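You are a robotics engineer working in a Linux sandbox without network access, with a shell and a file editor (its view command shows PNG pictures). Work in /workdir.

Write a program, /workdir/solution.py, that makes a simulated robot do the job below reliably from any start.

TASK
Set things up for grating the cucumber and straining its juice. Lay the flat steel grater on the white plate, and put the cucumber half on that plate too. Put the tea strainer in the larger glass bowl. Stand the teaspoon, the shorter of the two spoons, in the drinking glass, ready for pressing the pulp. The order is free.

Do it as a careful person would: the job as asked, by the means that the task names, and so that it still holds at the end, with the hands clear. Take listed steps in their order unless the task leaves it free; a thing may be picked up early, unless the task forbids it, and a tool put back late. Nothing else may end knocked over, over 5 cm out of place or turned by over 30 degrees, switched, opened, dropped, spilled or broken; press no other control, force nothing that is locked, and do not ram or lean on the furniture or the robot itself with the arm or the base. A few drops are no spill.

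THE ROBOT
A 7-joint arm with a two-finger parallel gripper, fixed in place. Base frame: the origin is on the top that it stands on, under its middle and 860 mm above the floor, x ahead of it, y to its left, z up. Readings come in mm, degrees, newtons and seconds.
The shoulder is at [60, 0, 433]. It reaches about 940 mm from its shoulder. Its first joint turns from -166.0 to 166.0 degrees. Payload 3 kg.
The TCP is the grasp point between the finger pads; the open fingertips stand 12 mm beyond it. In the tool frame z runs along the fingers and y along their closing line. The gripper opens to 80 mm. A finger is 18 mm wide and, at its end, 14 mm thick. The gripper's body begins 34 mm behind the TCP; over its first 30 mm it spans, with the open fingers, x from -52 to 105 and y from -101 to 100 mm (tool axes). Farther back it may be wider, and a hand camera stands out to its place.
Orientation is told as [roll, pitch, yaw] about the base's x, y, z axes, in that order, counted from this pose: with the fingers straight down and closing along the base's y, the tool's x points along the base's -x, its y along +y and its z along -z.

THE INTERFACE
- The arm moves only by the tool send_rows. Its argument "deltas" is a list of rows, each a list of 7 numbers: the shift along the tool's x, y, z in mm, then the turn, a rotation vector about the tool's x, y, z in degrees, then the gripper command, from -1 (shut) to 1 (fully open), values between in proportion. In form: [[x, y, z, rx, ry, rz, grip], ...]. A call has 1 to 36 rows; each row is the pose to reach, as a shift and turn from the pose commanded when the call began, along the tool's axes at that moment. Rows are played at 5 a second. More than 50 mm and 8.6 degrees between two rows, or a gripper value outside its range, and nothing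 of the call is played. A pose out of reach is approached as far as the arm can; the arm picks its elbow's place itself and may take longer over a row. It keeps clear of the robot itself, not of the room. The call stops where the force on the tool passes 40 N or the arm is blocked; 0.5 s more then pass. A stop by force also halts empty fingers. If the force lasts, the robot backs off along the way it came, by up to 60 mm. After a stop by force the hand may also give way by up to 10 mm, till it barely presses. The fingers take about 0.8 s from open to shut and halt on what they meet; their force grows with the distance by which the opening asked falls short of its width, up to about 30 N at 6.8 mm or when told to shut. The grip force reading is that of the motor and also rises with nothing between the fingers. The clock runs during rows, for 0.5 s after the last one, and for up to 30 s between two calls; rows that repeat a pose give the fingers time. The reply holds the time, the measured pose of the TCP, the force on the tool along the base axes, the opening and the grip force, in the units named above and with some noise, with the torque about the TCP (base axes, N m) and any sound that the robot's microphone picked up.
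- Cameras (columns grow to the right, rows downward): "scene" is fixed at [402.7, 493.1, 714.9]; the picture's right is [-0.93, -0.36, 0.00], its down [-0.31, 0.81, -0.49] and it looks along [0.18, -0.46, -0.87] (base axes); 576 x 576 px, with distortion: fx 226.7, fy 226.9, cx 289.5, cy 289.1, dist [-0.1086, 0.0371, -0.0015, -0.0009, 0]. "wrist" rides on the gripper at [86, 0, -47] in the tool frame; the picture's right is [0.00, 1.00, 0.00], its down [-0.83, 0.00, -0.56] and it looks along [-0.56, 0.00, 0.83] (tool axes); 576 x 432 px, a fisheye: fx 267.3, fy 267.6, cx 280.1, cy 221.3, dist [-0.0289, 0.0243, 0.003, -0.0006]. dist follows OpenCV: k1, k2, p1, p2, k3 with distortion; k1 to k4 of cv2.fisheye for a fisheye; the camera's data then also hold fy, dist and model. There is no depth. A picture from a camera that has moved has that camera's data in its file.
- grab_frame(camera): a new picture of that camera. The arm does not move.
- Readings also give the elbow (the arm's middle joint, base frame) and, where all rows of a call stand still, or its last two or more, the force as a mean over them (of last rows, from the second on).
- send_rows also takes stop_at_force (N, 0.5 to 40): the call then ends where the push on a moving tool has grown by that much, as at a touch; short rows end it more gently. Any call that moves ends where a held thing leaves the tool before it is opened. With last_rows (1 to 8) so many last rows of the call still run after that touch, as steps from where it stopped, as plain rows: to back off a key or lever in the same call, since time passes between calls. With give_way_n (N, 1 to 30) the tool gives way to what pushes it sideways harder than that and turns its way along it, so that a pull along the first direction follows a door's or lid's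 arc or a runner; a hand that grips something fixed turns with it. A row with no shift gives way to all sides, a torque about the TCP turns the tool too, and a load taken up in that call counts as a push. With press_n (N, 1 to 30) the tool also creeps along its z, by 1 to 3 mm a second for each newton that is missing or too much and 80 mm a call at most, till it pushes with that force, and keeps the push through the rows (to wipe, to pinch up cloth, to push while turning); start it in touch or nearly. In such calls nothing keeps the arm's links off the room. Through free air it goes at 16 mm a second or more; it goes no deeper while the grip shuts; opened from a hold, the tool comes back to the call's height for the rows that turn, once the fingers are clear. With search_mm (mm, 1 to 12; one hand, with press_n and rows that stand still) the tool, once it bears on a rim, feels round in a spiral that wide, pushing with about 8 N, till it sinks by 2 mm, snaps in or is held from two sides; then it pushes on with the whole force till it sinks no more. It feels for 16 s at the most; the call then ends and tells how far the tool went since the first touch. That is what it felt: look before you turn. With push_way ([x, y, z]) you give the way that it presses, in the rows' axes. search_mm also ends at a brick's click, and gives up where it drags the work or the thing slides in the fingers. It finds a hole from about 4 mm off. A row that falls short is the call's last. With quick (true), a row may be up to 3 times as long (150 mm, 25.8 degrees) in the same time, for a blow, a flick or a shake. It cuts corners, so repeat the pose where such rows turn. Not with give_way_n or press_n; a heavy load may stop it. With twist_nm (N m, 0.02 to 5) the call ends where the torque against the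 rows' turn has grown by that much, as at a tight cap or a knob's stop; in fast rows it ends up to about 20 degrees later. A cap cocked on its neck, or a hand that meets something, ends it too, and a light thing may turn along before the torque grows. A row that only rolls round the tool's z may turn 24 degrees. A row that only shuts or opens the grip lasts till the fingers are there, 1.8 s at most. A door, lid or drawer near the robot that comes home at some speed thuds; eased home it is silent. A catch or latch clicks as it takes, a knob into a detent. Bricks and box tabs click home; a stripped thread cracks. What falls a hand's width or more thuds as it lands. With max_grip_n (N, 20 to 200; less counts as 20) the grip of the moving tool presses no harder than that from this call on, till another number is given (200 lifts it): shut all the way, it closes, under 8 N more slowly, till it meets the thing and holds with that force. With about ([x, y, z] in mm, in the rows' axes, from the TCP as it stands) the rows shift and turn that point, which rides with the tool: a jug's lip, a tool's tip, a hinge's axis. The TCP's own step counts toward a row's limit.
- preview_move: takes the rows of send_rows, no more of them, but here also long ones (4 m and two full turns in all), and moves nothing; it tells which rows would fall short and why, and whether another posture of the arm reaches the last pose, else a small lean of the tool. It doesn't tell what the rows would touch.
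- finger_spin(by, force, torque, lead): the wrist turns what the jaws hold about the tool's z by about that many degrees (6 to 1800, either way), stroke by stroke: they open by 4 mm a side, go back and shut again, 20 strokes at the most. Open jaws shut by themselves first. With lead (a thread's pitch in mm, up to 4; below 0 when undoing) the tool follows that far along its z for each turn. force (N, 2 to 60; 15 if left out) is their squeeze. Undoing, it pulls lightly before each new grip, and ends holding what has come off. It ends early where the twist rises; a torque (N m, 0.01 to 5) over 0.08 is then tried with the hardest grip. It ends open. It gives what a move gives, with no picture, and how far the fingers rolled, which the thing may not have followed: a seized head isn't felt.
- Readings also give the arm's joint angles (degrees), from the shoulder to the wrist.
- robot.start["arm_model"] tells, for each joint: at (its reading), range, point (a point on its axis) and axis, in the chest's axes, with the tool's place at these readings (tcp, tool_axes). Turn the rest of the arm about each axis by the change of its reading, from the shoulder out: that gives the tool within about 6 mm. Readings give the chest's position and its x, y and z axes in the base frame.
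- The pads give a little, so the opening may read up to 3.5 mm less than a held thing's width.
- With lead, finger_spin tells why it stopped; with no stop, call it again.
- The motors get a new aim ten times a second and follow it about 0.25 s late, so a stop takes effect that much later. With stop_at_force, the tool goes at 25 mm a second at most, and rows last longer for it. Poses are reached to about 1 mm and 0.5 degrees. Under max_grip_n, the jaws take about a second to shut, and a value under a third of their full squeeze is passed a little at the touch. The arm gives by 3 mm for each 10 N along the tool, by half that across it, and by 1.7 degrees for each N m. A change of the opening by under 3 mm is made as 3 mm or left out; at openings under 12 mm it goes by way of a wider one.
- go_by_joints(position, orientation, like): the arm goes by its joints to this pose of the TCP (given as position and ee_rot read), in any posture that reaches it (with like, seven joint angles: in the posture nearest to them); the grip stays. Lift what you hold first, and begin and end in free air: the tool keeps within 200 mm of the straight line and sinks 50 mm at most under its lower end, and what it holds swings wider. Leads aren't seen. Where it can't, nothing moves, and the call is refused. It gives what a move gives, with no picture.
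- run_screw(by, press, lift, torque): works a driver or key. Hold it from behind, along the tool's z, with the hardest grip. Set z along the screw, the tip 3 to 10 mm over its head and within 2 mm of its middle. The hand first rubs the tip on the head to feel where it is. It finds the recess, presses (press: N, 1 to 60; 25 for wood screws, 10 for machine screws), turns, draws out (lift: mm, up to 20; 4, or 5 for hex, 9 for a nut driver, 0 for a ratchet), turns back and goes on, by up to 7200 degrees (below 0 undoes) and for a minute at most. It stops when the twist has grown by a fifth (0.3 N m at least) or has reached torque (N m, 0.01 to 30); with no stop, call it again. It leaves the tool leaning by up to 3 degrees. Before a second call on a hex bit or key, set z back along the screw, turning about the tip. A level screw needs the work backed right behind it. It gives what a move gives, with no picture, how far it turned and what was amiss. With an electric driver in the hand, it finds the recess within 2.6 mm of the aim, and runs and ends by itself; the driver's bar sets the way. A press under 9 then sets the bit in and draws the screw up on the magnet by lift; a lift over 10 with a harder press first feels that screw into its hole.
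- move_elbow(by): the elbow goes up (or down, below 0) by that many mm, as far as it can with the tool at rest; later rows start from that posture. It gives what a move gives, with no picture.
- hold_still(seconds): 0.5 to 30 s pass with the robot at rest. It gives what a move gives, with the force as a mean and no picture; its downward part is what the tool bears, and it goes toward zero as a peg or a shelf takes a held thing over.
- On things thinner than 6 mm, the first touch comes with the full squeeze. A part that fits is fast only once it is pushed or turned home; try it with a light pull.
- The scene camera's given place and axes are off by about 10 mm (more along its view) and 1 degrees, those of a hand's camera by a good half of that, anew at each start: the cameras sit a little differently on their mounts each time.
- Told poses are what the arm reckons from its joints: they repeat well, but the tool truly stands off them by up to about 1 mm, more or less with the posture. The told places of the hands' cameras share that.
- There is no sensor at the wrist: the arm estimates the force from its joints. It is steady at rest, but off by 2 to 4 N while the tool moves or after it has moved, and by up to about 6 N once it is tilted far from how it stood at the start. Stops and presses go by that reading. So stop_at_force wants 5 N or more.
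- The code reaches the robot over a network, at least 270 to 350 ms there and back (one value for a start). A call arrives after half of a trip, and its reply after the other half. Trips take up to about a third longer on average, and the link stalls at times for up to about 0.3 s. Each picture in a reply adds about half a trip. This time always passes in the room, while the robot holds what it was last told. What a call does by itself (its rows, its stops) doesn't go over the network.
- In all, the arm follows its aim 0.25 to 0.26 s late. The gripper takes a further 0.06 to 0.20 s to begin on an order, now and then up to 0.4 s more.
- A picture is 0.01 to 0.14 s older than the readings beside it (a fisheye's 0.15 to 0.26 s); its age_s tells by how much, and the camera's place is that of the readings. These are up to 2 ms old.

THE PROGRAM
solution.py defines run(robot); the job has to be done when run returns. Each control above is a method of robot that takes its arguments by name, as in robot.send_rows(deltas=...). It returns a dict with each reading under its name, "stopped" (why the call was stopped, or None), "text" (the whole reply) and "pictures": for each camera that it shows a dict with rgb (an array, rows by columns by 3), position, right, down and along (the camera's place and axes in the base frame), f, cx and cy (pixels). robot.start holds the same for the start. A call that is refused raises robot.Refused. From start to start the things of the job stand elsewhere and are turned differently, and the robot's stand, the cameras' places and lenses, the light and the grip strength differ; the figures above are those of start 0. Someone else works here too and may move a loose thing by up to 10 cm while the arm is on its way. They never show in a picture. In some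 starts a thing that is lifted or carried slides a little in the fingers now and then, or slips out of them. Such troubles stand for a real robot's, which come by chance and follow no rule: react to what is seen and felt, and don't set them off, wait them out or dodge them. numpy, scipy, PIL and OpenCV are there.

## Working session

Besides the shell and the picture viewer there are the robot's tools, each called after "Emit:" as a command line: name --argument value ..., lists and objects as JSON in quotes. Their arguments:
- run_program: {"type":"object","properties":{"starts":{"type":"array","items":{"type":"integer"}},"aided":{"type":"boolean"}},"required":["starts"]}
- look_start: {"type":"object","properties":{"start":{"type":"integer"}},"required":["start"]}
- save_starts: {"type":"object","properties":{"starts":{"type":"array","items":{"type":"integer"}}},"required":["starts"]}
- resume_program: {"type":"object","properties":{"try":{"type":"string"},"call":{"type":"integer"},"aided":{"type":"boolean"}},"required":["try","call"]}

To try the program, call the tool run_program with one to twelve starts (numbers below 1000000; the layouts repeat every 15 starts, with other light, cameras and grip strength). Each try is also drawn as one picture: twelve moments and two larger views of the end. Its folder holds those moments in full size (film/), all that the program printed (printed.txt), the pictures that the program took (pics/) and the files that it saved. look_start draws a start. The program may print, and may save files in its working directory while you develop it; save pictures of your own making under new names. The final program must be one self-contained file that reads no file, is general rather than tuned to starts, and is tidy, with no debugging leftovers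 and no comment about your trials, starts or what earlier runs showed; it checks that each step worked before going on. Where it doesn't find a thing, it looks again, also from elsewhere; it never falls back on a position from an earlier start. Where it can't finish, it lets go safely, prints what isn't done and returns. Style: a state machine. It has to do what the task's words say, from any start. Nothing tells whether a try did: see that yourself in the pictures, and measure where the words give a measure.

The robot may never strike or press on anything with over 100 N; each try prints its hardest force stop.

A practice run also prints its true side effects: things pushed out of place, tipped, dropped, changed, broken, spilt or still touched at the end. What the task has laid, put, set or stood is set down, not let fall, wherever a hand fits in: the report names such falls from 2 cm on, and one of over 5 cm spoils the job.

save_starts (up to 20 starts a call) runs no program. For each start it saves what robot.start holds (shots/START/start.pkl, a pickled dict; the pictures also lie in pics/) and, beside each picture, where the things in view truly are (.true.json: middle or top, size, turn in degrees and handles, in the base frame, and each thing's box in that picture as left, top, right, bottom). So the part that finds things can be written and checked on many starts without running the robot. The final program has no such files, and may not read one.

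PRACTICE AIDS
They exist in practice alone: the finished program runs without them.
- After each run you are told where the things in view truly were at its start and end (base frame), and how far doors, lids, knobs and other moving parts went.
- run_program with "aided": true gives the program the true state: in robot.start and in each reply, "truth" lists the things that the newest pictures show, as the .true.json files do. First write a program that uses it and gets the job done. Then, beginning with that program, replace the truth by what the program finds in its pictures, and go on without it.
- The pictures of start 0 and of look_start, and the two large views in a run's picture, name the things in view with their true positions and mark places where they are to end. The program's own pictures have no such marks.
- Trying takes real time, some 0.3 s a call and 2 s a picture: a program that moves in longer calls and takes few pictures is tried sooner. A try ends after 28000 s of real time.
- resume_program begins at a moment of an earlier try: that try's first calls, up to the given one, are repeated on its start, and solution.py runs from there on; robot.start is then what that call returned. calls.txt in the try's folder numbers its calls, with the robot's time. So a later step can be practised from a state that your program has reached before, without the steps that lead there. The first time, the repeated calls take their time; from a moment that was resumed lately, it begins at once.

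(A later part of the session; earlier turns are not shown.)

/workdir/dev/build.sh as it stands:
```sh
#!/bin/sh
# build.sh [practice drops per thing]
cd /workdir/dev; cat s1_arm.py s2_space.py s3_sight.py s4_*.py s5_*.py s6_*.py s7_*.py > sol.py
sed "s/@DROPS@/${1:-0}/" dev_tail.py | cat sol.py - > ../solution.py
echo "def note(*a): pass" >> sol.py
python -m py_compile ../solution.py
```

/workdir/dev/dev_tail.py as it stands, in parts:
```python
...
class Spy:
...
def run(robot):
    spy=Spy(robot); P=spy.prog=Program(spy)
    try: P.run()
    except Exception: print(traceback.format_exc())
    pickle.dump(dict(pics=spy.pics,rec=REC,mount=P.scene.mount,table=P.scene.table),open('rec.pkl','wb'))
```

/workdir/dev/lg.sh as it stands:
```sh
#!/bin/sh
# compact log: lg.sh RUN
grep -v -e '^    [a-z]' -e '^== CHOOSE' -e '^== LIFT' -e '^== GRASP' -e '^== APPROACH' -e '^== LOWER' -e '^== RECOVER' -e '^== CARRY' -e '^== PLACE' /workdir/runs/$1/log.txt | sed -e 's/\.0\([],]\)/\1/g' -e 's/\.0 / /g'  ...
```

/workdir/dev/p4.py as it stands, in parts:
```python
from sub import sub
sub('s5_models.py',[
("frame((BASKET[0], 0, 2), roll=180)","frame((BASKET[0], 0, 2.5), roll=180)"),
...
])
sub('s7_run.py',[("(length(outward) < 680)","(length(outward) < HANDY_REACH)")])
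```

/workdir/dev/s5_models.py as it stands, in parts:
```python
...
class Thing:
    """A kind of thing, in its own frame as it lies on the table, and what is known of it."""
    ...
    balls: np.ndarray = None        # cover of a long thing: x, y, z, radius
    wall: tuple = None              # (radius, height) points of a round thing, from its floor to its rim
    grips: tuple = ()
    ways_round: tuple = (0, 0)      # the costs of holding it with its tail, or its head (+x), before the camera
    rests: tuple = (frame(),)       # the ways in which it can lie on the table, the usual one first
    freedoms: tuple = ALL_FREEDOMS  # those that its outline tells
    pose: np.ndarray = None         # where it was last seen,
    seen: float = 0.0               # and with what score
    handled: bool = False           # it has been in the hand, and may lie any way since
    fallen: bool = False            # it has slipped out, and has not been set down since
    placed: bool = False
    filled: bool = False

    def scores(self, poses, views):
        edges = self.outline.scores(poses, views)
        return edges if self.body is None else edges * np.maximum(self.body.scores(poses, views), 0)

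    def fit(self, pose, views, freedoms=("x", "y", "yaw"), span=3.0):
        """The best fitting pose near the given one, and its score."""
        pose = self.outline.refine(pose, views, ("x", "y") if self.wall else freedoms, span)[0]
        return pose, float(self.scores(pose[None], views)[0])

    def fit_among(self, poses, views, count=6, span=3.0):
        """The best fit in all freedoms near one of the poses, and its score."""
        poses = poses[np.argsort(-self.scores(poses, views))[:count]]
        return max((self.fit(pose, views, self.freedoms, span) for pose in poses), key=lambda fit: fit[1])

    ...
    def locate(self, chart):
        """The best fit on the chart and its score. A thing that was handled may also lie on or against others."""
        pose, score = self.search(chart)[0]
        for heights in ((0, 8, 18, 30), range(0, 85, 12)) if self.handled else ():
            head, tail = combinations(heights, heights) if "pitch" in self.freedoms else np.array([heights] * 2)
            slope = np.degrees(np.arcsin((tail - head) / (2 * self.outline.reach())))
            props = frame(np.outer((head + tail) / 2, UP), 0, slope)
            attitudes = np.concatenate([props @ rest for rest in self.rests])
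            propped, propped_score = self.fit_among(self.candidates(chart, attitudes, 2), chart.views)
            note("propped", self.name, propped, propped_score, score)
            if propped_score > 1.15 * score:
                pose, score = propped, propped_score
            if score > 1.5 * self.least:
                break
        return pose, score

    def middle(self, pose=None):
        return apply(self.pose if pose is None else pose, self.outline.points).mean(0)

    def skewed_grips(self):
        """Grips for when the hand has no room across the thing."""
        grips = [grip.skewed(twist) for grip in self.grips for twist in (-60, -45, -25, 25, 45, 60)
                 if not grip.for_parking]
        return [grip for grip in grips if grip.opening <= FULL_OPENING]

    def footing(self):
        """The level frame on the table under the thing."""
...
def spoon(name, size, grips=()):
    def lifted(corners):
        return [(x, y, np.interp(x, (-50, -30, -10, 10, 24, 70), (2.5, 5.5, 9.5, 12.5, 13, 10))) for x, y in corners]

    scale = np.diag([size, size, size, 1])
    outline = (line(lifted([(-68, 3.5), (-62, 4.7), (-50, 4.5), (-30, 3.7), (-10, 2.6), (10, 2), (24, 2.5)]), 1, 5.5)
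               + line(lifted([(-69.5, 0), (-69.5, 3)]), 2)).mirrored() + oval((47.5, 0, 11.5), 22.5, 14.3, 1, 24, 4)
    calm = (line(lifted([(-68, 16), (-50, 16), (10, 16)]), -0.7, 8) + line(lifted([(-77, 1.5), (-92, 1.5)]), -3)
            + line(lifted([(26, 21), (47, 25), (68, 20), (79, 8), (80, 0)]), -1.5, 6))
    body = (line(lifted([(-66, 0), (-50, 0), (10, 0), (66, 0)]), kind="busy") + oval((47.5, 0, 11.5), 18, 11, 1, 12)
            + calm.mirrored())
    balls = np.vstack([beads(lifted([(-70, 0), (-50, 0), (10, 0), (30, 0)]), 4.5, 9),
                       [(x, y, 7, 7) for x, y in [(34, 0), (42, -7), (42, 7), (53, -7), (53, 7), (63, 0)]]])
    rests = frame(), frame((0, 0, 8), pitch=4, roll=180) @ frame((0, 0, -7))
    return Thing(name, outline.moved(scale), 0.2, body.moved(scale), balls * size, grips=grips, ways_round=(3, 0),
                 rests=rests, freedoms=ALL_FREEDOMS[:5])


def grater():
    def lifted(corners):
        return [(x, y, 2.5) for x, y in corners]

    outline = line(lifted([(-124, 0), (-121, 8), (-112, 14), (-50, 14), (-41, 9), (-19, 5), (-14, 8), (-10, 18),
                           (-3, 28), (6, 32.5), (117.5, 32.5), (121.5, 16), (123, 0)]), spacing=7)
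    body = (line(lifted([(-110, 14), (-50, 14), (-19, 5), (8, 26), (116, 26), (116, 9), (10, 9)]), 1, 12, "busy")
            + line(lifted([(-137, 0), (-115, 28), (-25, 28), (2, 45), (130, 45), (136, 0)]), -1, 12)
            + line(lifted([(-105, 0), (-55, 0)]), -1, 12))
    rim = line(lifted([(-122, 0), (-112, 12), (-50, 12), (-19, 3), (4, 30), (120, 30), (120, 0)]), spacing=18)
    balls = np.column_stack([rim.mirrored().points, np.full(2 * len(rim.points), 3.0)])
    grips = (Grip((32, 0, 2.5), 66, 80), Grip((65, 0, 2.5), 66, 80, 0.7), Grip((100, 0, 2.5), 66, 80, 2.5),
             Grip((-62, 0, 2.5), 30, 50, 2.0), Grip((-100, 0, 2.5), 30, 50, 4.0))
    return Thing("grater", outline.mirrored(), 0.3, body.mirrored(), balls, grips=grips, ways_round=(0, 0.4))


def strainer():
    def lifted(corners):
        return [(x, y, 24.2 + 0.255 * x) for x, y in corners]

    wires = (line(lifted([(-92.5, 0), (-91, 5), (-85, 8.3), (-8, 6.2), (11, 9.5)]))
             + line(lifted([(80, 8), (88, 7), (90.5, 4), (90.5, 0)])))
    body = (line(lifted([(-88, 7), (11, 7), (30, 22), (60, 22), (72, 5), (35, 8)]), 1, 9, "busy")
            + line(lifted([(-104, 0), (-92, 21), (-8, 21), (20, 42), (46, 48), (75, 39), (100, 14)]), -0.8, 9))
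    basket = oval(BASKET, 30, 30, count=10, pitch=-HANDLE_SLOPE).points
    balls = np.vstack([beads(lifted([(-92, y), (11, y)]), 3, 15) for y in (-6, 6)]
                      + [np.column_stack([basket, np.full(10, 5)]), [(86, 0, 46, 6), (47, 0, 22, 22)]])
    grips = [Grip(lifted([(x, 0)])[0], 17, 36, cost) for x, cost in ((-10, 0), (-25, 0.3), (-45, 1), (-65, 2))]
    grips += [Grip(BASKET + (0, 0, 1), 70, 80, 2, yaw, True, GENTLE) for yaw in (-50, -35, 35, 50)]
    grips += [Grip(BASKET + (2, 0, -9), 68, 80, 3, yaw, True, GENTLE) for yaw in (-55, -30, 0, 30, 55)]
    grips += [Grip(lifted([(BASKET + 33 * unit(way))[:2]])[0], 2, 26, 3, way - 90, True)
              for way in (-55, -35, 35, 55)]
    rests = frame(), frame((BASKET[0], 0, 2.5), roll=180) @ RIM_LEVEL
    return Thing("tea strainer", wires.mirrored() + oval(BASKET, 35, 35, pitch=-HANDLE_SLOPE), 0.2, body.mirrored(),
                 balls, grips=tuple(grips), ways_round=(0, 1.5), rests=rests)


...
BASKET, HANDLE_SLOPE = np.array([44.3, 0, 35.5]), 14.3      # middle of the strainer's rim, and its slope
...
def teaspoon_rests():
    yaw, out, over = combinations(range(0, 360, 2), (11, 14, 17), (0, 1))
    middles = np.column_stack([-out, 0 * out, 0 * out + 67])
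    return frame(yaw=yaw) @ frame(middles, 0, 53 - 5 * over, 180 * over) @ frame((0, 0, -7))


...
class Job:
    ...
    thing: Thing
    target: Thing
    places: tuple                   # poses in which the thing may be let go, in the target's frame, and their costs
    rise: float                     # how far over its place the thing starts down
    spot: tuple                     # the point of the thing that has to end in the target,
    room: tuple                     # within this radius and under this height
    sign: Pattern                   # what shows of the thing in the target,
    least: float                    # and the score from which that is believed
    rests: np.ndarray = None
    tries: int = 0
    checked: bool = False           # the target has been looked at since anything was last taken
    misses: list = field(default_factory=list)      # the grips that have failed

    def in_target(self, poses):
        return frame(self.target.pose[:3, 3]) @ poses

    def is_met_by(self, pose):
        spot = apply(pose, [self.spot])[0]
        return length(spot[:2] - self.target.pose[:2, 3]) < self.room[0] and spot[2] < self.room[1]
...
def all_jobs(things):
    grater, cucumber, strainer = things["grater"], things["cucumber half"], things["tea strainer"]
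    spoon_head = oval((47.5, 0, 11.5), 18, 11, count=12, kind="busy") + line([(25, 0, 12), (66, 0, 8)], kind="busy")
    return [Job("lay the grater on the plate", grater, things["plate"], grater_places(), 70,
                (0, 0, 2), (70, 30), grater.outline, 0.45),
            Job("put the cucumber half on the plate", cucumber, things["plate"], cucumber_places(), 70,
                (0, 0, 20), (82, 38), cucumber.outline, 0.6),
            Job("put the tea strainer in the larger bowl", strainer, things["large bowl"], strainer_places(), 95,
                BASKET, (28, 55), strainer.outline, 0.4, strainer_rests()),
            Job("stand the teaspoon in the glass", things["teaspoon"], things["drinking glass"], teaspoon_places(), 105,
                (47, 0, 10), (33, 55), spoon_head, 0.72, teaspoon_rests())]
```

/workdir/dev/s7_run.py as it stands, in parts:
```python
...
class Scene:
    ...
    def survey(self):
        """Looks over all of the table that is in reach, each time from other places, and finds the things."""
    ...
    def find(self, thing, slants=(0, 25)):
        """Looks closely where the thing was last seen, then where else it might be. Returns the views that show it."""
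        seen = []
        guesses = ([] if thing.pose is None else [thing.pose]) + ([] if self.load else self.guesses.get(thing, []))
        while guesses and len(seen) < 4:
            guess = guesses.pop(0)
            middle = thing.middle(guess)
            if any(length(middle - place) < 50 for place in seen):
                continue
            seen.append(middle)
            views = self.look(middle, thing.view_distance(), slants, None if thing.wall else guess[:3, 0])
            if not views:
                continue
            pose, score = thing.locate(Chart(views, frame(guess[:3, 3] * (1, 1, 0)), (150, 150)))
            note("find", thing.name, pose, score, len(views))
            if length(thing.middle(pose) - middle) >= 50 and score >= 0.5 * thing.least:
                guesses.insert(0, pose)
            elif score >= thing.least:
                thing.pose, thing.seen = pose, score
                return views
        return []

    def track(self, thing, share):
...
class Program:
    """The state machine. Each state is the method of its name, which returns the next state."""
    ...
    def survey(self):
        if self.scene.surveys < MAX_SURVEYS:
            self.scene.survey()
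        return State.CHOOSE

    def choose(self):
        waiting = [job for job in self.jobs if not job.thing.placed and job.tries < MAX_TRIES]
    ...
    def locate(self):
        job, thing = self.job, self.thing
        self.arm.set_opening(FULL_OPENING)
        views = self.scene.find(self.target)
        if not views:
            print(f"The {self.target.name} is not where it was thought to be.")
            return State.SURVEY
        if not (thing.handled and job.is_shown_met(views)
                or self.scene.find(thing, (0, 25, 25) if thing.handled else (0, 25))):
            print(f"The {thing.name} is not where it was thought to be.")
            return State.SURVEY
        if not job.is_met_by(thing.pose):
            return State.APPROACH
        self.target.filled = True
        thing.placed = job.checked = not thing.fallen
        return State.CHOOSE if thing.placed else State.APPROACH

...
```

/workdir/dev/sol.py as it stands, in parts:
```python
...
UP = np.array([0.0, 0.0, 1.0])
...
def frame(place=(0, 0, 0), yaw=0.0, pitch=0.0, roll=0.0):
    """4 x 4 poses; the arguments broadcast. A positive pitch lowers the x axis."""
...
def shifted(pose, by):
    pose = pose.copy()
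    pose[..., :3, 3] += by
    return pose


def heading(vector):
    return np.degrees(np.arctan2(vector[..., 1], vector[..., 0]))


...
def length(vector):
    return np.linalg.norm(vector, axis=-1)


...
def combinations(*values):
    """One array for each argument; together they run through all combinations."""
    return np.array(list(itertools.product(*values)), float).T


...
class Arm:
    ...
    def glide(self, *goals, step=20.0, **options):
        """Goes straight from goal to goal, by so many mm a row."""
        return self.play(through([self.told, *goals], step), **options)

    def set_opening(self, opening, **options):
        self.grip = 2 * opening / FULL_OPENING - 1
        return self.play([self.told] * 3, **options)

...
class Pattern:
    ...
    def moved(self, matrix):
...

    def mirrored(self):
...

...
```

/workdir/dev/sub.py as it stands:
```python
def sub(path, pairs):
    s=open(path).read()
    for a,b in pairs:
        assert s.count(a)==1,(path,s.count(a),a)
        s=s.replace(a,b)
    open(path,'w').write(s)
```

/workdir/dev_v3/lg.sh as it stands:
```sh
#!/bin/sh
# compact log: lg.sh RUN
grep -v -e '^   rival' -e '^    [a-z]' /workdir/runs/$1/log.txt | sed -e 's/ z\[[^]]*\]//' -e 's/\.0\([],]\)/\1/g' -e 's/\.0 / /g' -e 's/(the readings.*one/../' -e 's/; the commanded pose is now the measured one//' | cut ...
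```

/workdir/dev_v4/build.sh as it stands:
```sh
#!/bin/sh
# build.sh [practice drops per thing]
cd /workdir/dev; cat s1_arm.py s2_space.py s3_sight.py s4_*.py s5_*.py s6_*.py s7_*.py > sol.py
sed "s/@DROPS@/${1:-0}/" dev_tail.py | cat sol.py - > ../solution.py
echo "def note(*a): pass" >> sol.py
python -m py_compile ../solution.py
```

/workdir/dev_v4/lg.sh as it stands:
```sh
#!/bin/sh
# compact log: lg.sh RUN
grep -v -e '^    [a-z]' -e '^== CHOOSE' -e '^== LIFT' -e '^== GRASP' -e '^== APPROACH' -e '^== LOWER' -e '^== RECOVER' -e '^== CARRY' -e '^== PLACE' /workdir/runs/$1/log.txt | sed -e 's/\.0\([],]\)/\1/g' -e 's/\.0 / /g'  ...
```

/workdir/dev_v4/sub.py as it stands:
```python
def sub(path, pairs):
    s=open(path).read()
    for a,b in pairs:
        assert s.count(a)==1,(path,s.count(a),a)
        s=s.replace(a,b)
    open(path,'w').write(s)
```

```bash
cd /workdir/dev; cat > p6.py <<'E'
from sub import sub
sub('s5_models.py',[
('''    handled: bool = False ''','''    lost: bool = False              # the last search for it has failed
    handled: bool = False '''),
('''            if score > 1.5 * self.least:
                break
        return pose, score
''','''            if score > 1.5 * self.least:
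                return pose, score
        if self.handled and "roll" in self.freedoms:
            x, z, pitch, roll = combinations((-5, 0, 5), range(-16, 9, 8), range(-16, 17, 8), range(-30, 31, 10))
            about = frame(self.middle(pose), heading(pose[:2, 0]))
            tilts = about @ frame(np.column_stack([x, 0 * x, z]), 0, pitch, roll) @ np.linalg.inv(about)
            pose, score = max((pose, score), self.fit_among(tilts @ pose, chart.views, 8), key=lambda fit: fit[1])
        return pose, score

    def is_believed(self, pose, score):
        """A thing that has been handled and is found nowhere else may show poorly, near where it was left."""
        poorly = self.lost and self.handled and length(self.middle(pose) - self.middle()) < 200
        return score >= self.least * (0.5 if poorly else 1)
'''),
('Thing(name, outline.moved(scale), 0.2,','Thing(name, outline.moved(scale), 0.24,'),
('Thing("grater", outline.mirrored(), 0.3,','Thing("grater", outline.mirrored(), 0.36,'),
('pitch=-HANDLE_SLOPE), 0.2, body','pitch=-HANDLE_SLOPE), 0.31, body'),
('''    rests: np.ndarray = None
''','''    rests: np.ndarray = None
    may_fall: bool = False          # no hand fits into the target, so a thing that has fallen in is left there
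'''),
('spoon_head, 0.72, teaspoon_rests())]','spoon_head, 0.72, teaspoon_rests(), may_fall=True)]'),
])
sub('s7_run.py',[
('''            elif score >= thing.least:
                thing.pose, thing.seen = pose, score
                return views
        return []
''','''            elif thing.is_believed(pose, score):
                thing.pose, thing.seen, thing.lost = pose, score, False
                return views
        thing.lost = True
        return []
'''),
('''            self.scene.survey()
        return''','''            self.scene.survey()
            for thing in [job.thing for job in self.jobs if job.thing.pose is None]:
                self.scene.find(thing)
        return'''),
("thing.placed = job.checked = not thing.fallen","thing.placed = job.checked = job.may_fall or not thing.fallen"),
])
sub('dev_tail.py',[
("    spy=Spy(robot); P=spy.prog=Program(spy)\n","    spy=Spy(robot); P=spy.prog=Program(spy)\n    if robot.start['t']>1:\n        for j in P.jobs: j.thing.handled=True\n"),
])
E
python p6.py; ./build.sh 0; grep -n "drop\|go_by" ../runs/013_start36/calls.txt | awk -F' ' '$2>590 && $2<615'; awk '$2>596 && $2<606' ../runs/013_start36/calls.txt
```

```text
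268:268 595.1 s go_by_joints
274:274 606.7 s go_by_joints
276:276 609.8 s go_by_joints
269 597.0 s send_rows
270 598.8 s send_rows
271 600.3 s send_rows
272 602.1 s send_rows
273 604.6 s send_rows
```

```bash
cd /workdir/dev; python - <<'E'
from sub import sub
sub('dev_tail.py',[("        for j in P.jobs: j.thing.handled=True\n","        for j in P.jobs[:3]: j.thing.handled=True\n        P.jobs[2].thing.pose=frame((284,236,0),-110)\n")])
E
./build.sh 0
```

```text
(no output)
```

Emit:
resume_program --try "013_start36" --call 272 --aided true

```text
start 36: the program crashed; ended at 602 s after 0 calls; force stops 0; side effects: strainer was dropped, not set down; tea strainer was let fall 13 cm into its place; picture: runs/014_start36/film.png
truly, at the start (base frame, mm): grater middle [711.0, 24.0, 2.0], turned 159.0 degrees; plate middle [444.0, 209.0, 11.0], turned 155.0 degrees; cucumber half middle [585.0, -41.0, 19.0], turned 0.0 degrees; tea strainer middle [317.0, -42.0, 24.0], turned 132.0 degrees; large glass bowl middle [239.0, 455.0, 35.0], turned 176.0 degrees; teaspoon middle [775.0, 271.0, 7.0], turned 84.0 degrees; tumbler middle [458.0, 514.0, 46.0], turned 58.0 degrees
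truly, at the end (base frame, mm): grater middle [406.0, 245.0, 19.0], turned 74.0 degrees; plate middle [444.0, 208.0, 11.0], turned 155.0 degrees; cucumber half middle [437.0, 157.0, 25.0], turned -11.0 degrees; tea strainer middle [320.0, 185.0, 19.0], turned -131.0 degrees; large glass bowl middle [239.0, 455.0, 35.0], turned 176.0 degrees; teaspoon middle [775.0, 271.0, 7.0], turned 84.0 degrees; tumbler middle [458.0, 514.0, 46.0], turned 58.0 degrees; small glass bowl middle [200.0, 261.0, 24.0], turned 0.0 degrees
Traceback (most recent call last):
  File "solution.py", line 1889, in run
    spy=Spy(robot); P=spy.prog=Program(spy)
  File "solution.py", line 1857, in __init__
    def __init__(s,r): s.r=r; s.start=r.start; s.Refused=r.Refused; s.pics=[]; s.prog=None; s.dropped={}; s.rng=np.random.default_rng(int(abs(np.sum(r.start['pictures']['wrist']['rgb'].astype(int)))))
                                                                                                                                                     ~~~~~~~~~~~~~~~~~~~^^^^^^^^^
KeyError: 'wrist'
```

```bash
cd /workdir/dev; python - <<'E'
from sub import sub
sub('dev_tail.py',[("int(abs(np.sum(r.start['pictures']['wrist']['rgb'].astype(int))))","int(np.sum(r.start['pictures']['wrist']['rgb'].astype(int))) if r.start['pictures'] else 0"),
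("        P.jobs[2].thing.pose=frame((284,236,0),-110)\n","        P.jobs[2].thing.pose=frame((284,236,0),-110); P.arm.set_opening(80); P.arm.glide(shifted(P.arm.pose,100*UP))\n")])
E
./build.sh 0
```

```text
(no output)
```

Emit:
resume_program --try "013_start36" --call 272 --aided true

```text
start 36: the program ran to its end; ended at 709 s after 46 calls; force stops 0; side effects: strainer was dropped, not set down; tea strainer was let fall 13 cm into its place; picture: runs/015_start36/film.png
truly, at the start (base frame, mm): grater middle [711.0, 24.0, 2.0], turned 159.0 degrees; plate middle [444.0, 209.0, 11.0], turned 155.0 degrees; cucumber half middle [585.0, -41.0, 19.0], turned 0.0 degrees; tea strainer middle [317.0, -42.0, 24.0], turned 132.0 degrees; large glass bowl middle [239.0, 455.0, 35.0], turned 176.0 degrees; teaspoon middle [775.0, 271.0, 7.0], turned 84.0 degrees; tumbler middle [458.0, 514.0, 46.0], turned 58.0 degrees
truly, at the end (base frame, mm): grater middle [406.0, 245.0, 19.0], turned 74.0 degrees; plate middle [444.0, 208.0, 11.0], turned 155.0 degrees; cucumber half middle [437.0, 157.0, 25.0], turned -11.0 degrees; tea strainer middle [320.0, 185.0, 19.0], turned -131.0 degrees; large glass bowl middle [239.0, 455.0, 35.0], turned 176.0 degrees; teaspoon middle [775.0, 271.0, 7.0], turned 84.0 degrees; tumbler middle [458.0, 514.0, 46.0], turned 58.0 degrees; small glass bowl middle [200.0, 261.0, 24.0], turned 0.0 degrees; spoon middle [835.0, 281.0, 9.0], turned 93.0 degrees; mask brush middle [896.0, 262.0, 4.0], turned 98.0 degrees
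truly, parts that move: kitchen scale tare button slides from 0 (shut) to 2 (open) mm: -0 at the start, -0 to -0 on the way, -0 at the end; kettle switch turns from 0 (shut) to 14 (open) degrees: 0 at the start, 0 to 0 on the way, 0 at the end
```

```bash
cd /workdir/dev; tail -22 ../runs/015_start36/log.txt | cut -c1-170
```

```text
    plate [443, 209, 0] true [444, 208, 11] err 1.4 pic 16
    large bowl [240, 456, 0] true [239, 455, 35] err 1.1 pic 16
    drinking glass [460, 515, 0] true [458, 514, 46] err 2.0 pic 16
    small bowl [200, 261, 0] true [200, 261, 24] err 0.5 pic 16
    dish [940, 504, 0] true [940, 501, 15] err 2.5 pic 16
    bottle [396, 619, 0] true [400, 621, 74] err 4.9 pic 16
== LOCATE grater call 41 t 672
   find plate score 0.88 [442, 210, 0] true [444, 208, 11] err 2.5 pic 18 views 2
Traceback (most recent call last):
  File "solution.py", line 1893, in run
    try: P.run()
         ~~~~~^^
  File "solution.py", line 1554, in run
    state = getattr(self, state.name.lower())()
  File "solution.py", line 1640, in locate
    if not (thing.handled and job.is_shown_met(views)
                              ~~~~~~~~~~~~~~~~^^^^^^^
  File "solution.py", line 1131, in is_shown_met
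    pose, seen = self.thing.fit_among(self.thing.pose[None], views, span=5.0)
                                      ~~~~~~~~~~~~~~~^^^^^^
TypeError: 'NoneType' object is not subscriptable
```

```bash
cd /workdir/dev; python - <<'E'
from sub import sub
sub('dev_tail.py',[("        for j in P.jobs[:3]: j.thing.handled=True\n","        for j in P.jobs[:3]: j.thing.handled=True\n        for j,p in zip(P.jobs,(frame((406,245,16),164,4.2),frame((437,157,7),-11))): j.thing.pose=p; j.thing.placed=True\n")])
E
./build.sh 0
```

```text
(no output)
```

Emit:
resume_program --try "013_start36" --call 272 --aided true

```text
start 36: the program ran to its end; ended at 2016 s after 562 calls; force stops 0; side effects: none; picture: runs/016_start36/film.png
truly, at the start (base frame, mm): grater middle [711.0, 24.0, 2.0], turned 159.0 degrees; plate middle [444.0, 209.0, 11.0], turned 155.0 degrees; cucumber half middle [585.0, -41.0, 19.0], turned 0.0 degrees; tea strainer middle [317.0, -42.0, 24.0], turned 132.0 degrees; large glass bowl middle [239.0, 455.0, 35.0], turned 176.0 degrees; teaspoon middle [775.0, 271.0, 7.0], turned 84.0 degrees; tumbler middle [458.0, 514.0, 46.0], turned 58.0 degrees
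truly, at the end (base frame, mm): grater middle [406.0, 245.0, 19.0], turned 74.0 degrees; plate middle [444.0, 208.0, 11.0], turned 155.0 degrees; tea strainer middle [224.0, 417.0, 52.0], turned 70.0 degrees; large glass bowl middle [239.0, 455.0, 35.0], turned 176.0 degrees; teaspoon middle [565.0, 8.0, 7.0], turned 61.0 degrees; tumbler middle [458.0, 514.0, 46.0], turned 58.0 degrees; small glass bowl middle [200.0, 261.0, 24.0], turned 0.0 degrees; lid middle [400.0, 621.0, 144.0], turned 8.0 degrees; rose water bottle middle [400.0, 621.0, 74.0], turned 8.0 degrees; lid middle [520.0, 626.0, 86.0], turned -6.0 degrees; face cloth middle [-84.0, 502.0, 3.0], its own corners [[-205.0, 365.0, 4.0], [44.0, 378.0, 3.0], [33.0, 630.0, 4.0], [-216.0, 617.0, 4.0]], 100% lying open; gram flour jar middle [520.0, 626.0, 45.0], turned -6.0 degrees; coffee jar middle [292.0, 594.0, 617.0], turned 27.0 degrees
truly, parts that move: kitchen scale tare button slides from 0 (shut) to 2 (open) mm: -0 at the start, -0 to -0 on the way, -0 at the end; kettle switch turns from 0 (shut) to 14 (open) degrees: 0 at the start, 0 to 0 on the way, 0 at the end; dial turns from 0 (shut) to 355 (open) degrees: 0 at the start, 0 to 0 on the way, 0 at the end
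```

```bash
cd /workdir/dev; ./lg.sh 016_start36 | grep -v -e 'propped' -e 'find large' -e 'find drink' -e ' track ' -e 'route shrink . None' -e 'route shrink .. None' -e ' hold w' -e 'down off' | sed -e 's/ way \[.*//' | cut -c1-150 | head -75
```

```text
== ORIENT  call 2 t 606
 table [461,286,0] 0.75 1.31
== SURVEY  call 15 t 631
== LOCATE tea strainer call 41 t 671
 placed tea strainer score 0.10 met True [227,489,55] y-72 t36 true [320,185,19] y-131 t170 err 317.5 pic 18
 find tea strainer score 0.24 [320,184,21] y-132 t168 true [320,185,19] y-131 t170 err 1.1 pic 21 views 3
 find tea strainer score 0.23 [318,182,24] y-126 t164 true [320,185,19] y-131 t170 err 3.3 pic 24 views 3
 find tea strainer score 0.26 [975,313,4] y81 t157 true [320,185,19] y-131 t170 err 667.4 pic 27 views 3
The tea strainer is not where it was thought to be.
== SURVEY tea strainer call 66 t 795
== LOCATE tea strainer call 92 t 864
 placed tea strainer score 0.10 met True [226,490,52] y-71 t33 true [320,185,19] y-131 t170 err 319 pic 42
 find tea strainer score 0.23 [320,184,21] y-132 t170 true [320,185,19] y-131 t170 err 1.1 pic 45 views 3
 find tea strainer score 0.22 [319,182,25] y-126 t165 true [320,185,19] y-131 t170 err 3.2 pic 48 views 3
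 plan 6.3 PARK [46,0,26] 68 -30 a-170 b-0 cam- [-19,20,29,168,-40,3,-155]
 shut off [-0.5,0.6,0.9] F [-1.6,-0.4,3.7] w 60.5 gf 19.8
 placing 1.9 PARK [564,7,3] y31 t166  tool tilt 4
 route shrink 0 [[230,198,175],[348,100,149],[603,29,88]]
 refused 2 [-21,21,29,168,-46,3,-150] [0,1,58,165,-36,42,-53] [297,140,115] [230,198,175]
 !! send_rows call 131 stopped in row 8: force changed by as much as was aske [603,29,28] w 59.2
== LOCATE tea strainer call 134 t 1022
 placed tea strainer score 0.09 met True [266,450,53] y160 t166 true [565,0,3] y38 t166 err 539.8 pic 55
 find tea strainer score 0.58 [566,-1,3] y38 t166 true [565,0,3] y38 t166 err 1.4 pic 58 views 3
 plan 14.2 DELIVER [-10,0,22] 17 0 a-166 b-0 cam- [-2,32,1,134,-1,14,-38]
 shut off [-0,-0.1,1.8] F [0.8,0.5,-1.6] w 17.1 gf 26.0
 placing 12.6 DELIVER [224,415,52] y70 t167  tool tilt 27
 route shrink 0 [[311,35,166],[27,346,184],[88,374,170]]
== CHECK tea strainer call 170 t 1107
 placed tea strainer score 0.58 met True [225,417,52] y72 t31 true [224,417,52] y70 t165 err 1.5 pic 65
== LOCATE teaspoon call 175 t 1113
 find teaspoon score 0.61 [775,270,7] y84 t0 true [775,271,7] y84 t0 err 0.9 pic 69 views 2
 plan 3.1 PARK [-27,0,6] 7 0 a15 b-0 cam+ [15,61,1,75,20,40,97]
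 shut off [0.9,-0.8,2.1] F [-1.3,-0.5,-0.3] w 6.8 gf 26.0
 placing 2.2 PARK [614,58,7] y61 t0  tool tilt 15
 route shrink 0 [[602,33,90]]
== LOCATE teaspoon call 202 t 1178
 placed teaspoon score 0.22 met True [448,518,69] y-25 t55 true [616,58,7] y61 t0 err 490 pic 76
 find teaspoon score 0.58 [616,57,7] y61 t0 true [616,58,7] y61 t0 err 1 pic 79 views 3
 plan 1.3 PARK [-27,0,6] 7 0 a-0 b0 cam+ [23,38,-16,124,28,22,103]
 !! send_rows call 222 stopped in row 7: force changed by as much as was aske [604,33,12] w 24.5
 shut off [0.6,-0.3,2] F [0.1,-0.6,-0.5] w 6.8 gf 25.9
 placing 0.8 PARK [614,58,8] y61 t0  tool tilt 0
 route shrink 0 [[602,34,88]]
== LOCATE teaspoon call 232 t 1245
 placed teaspoon score 0.27 met True [447,515,72] y-23 t57 true [615,58,7] y61 t0 err 487 pic 86
 find teaspoon score 0.57 [615,57,7] y61 t0 true [615,58,7] y61 t0 err 1 pic 89 views 3
 plan 1.4 PARK [-27,0,6] 7 0 a-0 b0 cam+ [23,38,-16,124,27,22,103]
 !! send_rows call 252 stopped in row 7: force changed by as much as was aske [603,32,12] w 24.5
 shut off [0.5,-0.5,1.7] F [0.1,-0.5,0.1] w 6.8 gf 25.6
 placing 0.8 PARK [614,58,8] y61 t0  tool tilt 0
 route shrink 0 [[602,34,88]]
== LOCATE teaspoon call 262 t 1315
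 placed teaspoon score 0.23 met True [447,517,70] y-24 t56 true [615,58,7] y60 t0 err 488.3 pic 96
 find teaspoon score 0.56 [615,58,7] y61 t0 true [615,58,7] y60 t0 err 0.5 pic 99 views 3
 plan 1.3 PARK [-27,0,6] 7 0 a-0 b0 cam+ [23,38,-16,124,28,22,103]
 !! send_rows call 283 stopped in row 7: force changed by as much as was aske [602,33,12] w 24.5
 shut off [0.2,-0.4,1.5] F [1.2,0.4,0.6] w 6.8 gf 25.8
 placing 0.8 PARK [614,58,8] y61 t0  tool tilt 0
 route shrink 0 [[601,34,88]]
== LOCATE teaspoon call 293 t 1384
 placed teaspoon score 0.13 met True [448,517,70] y-24 t56 true [615,58,7] y60 t0 err 488.3 pic 106
 find teaspoon score 0.55 [615,57,7] y61 t0 true [615,58,7] y60 t0 err 0.5 pic 109 views 3
 plan 1.3 PARK [-27,0,6] 7 0 a-0 b0 cam+ [23,38,-16,124,28,22,103]
 shut off [0.5,0.3,1.9] F [-0.4,-1.6,0.6] w 6.8 gf 25.6
 placing 0.8 PARK [614,58,8] y61 t0  tool tilt 0
 route shrink 0 [[602,35,88]]
== LOCATE teaspoon call 324 t 1455
 placed teaspoon score 0.19 met True [448,518,69] y-24 t55 true [615,58,7] y60 t0 err 489.5 pic 116
 find teaspoon score 0.55 [615,58,7] y60 t0 true [615,58,7] y60 t0 err 0.2 pic 119 views 3
 plan 1.3 PARK [-27,0,6] 7 0 a-0 b0 cam+ [24,38,-17,124,29,22,103]
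 !! send_rows call 345 stopped in row 7: force changed by as much as was aske [602,34,12] w 24.2
 shut off [0,-0.2,1.8] F [-0.9,0,-0.9] w 6.8 gf 26.2
 placing 0.8 PARK [614,58,8] y61 t0  tool tilt 0
 route shrink 0 [[601,34,88]]
== LOCATE teaspoon call 355 t 1527
```

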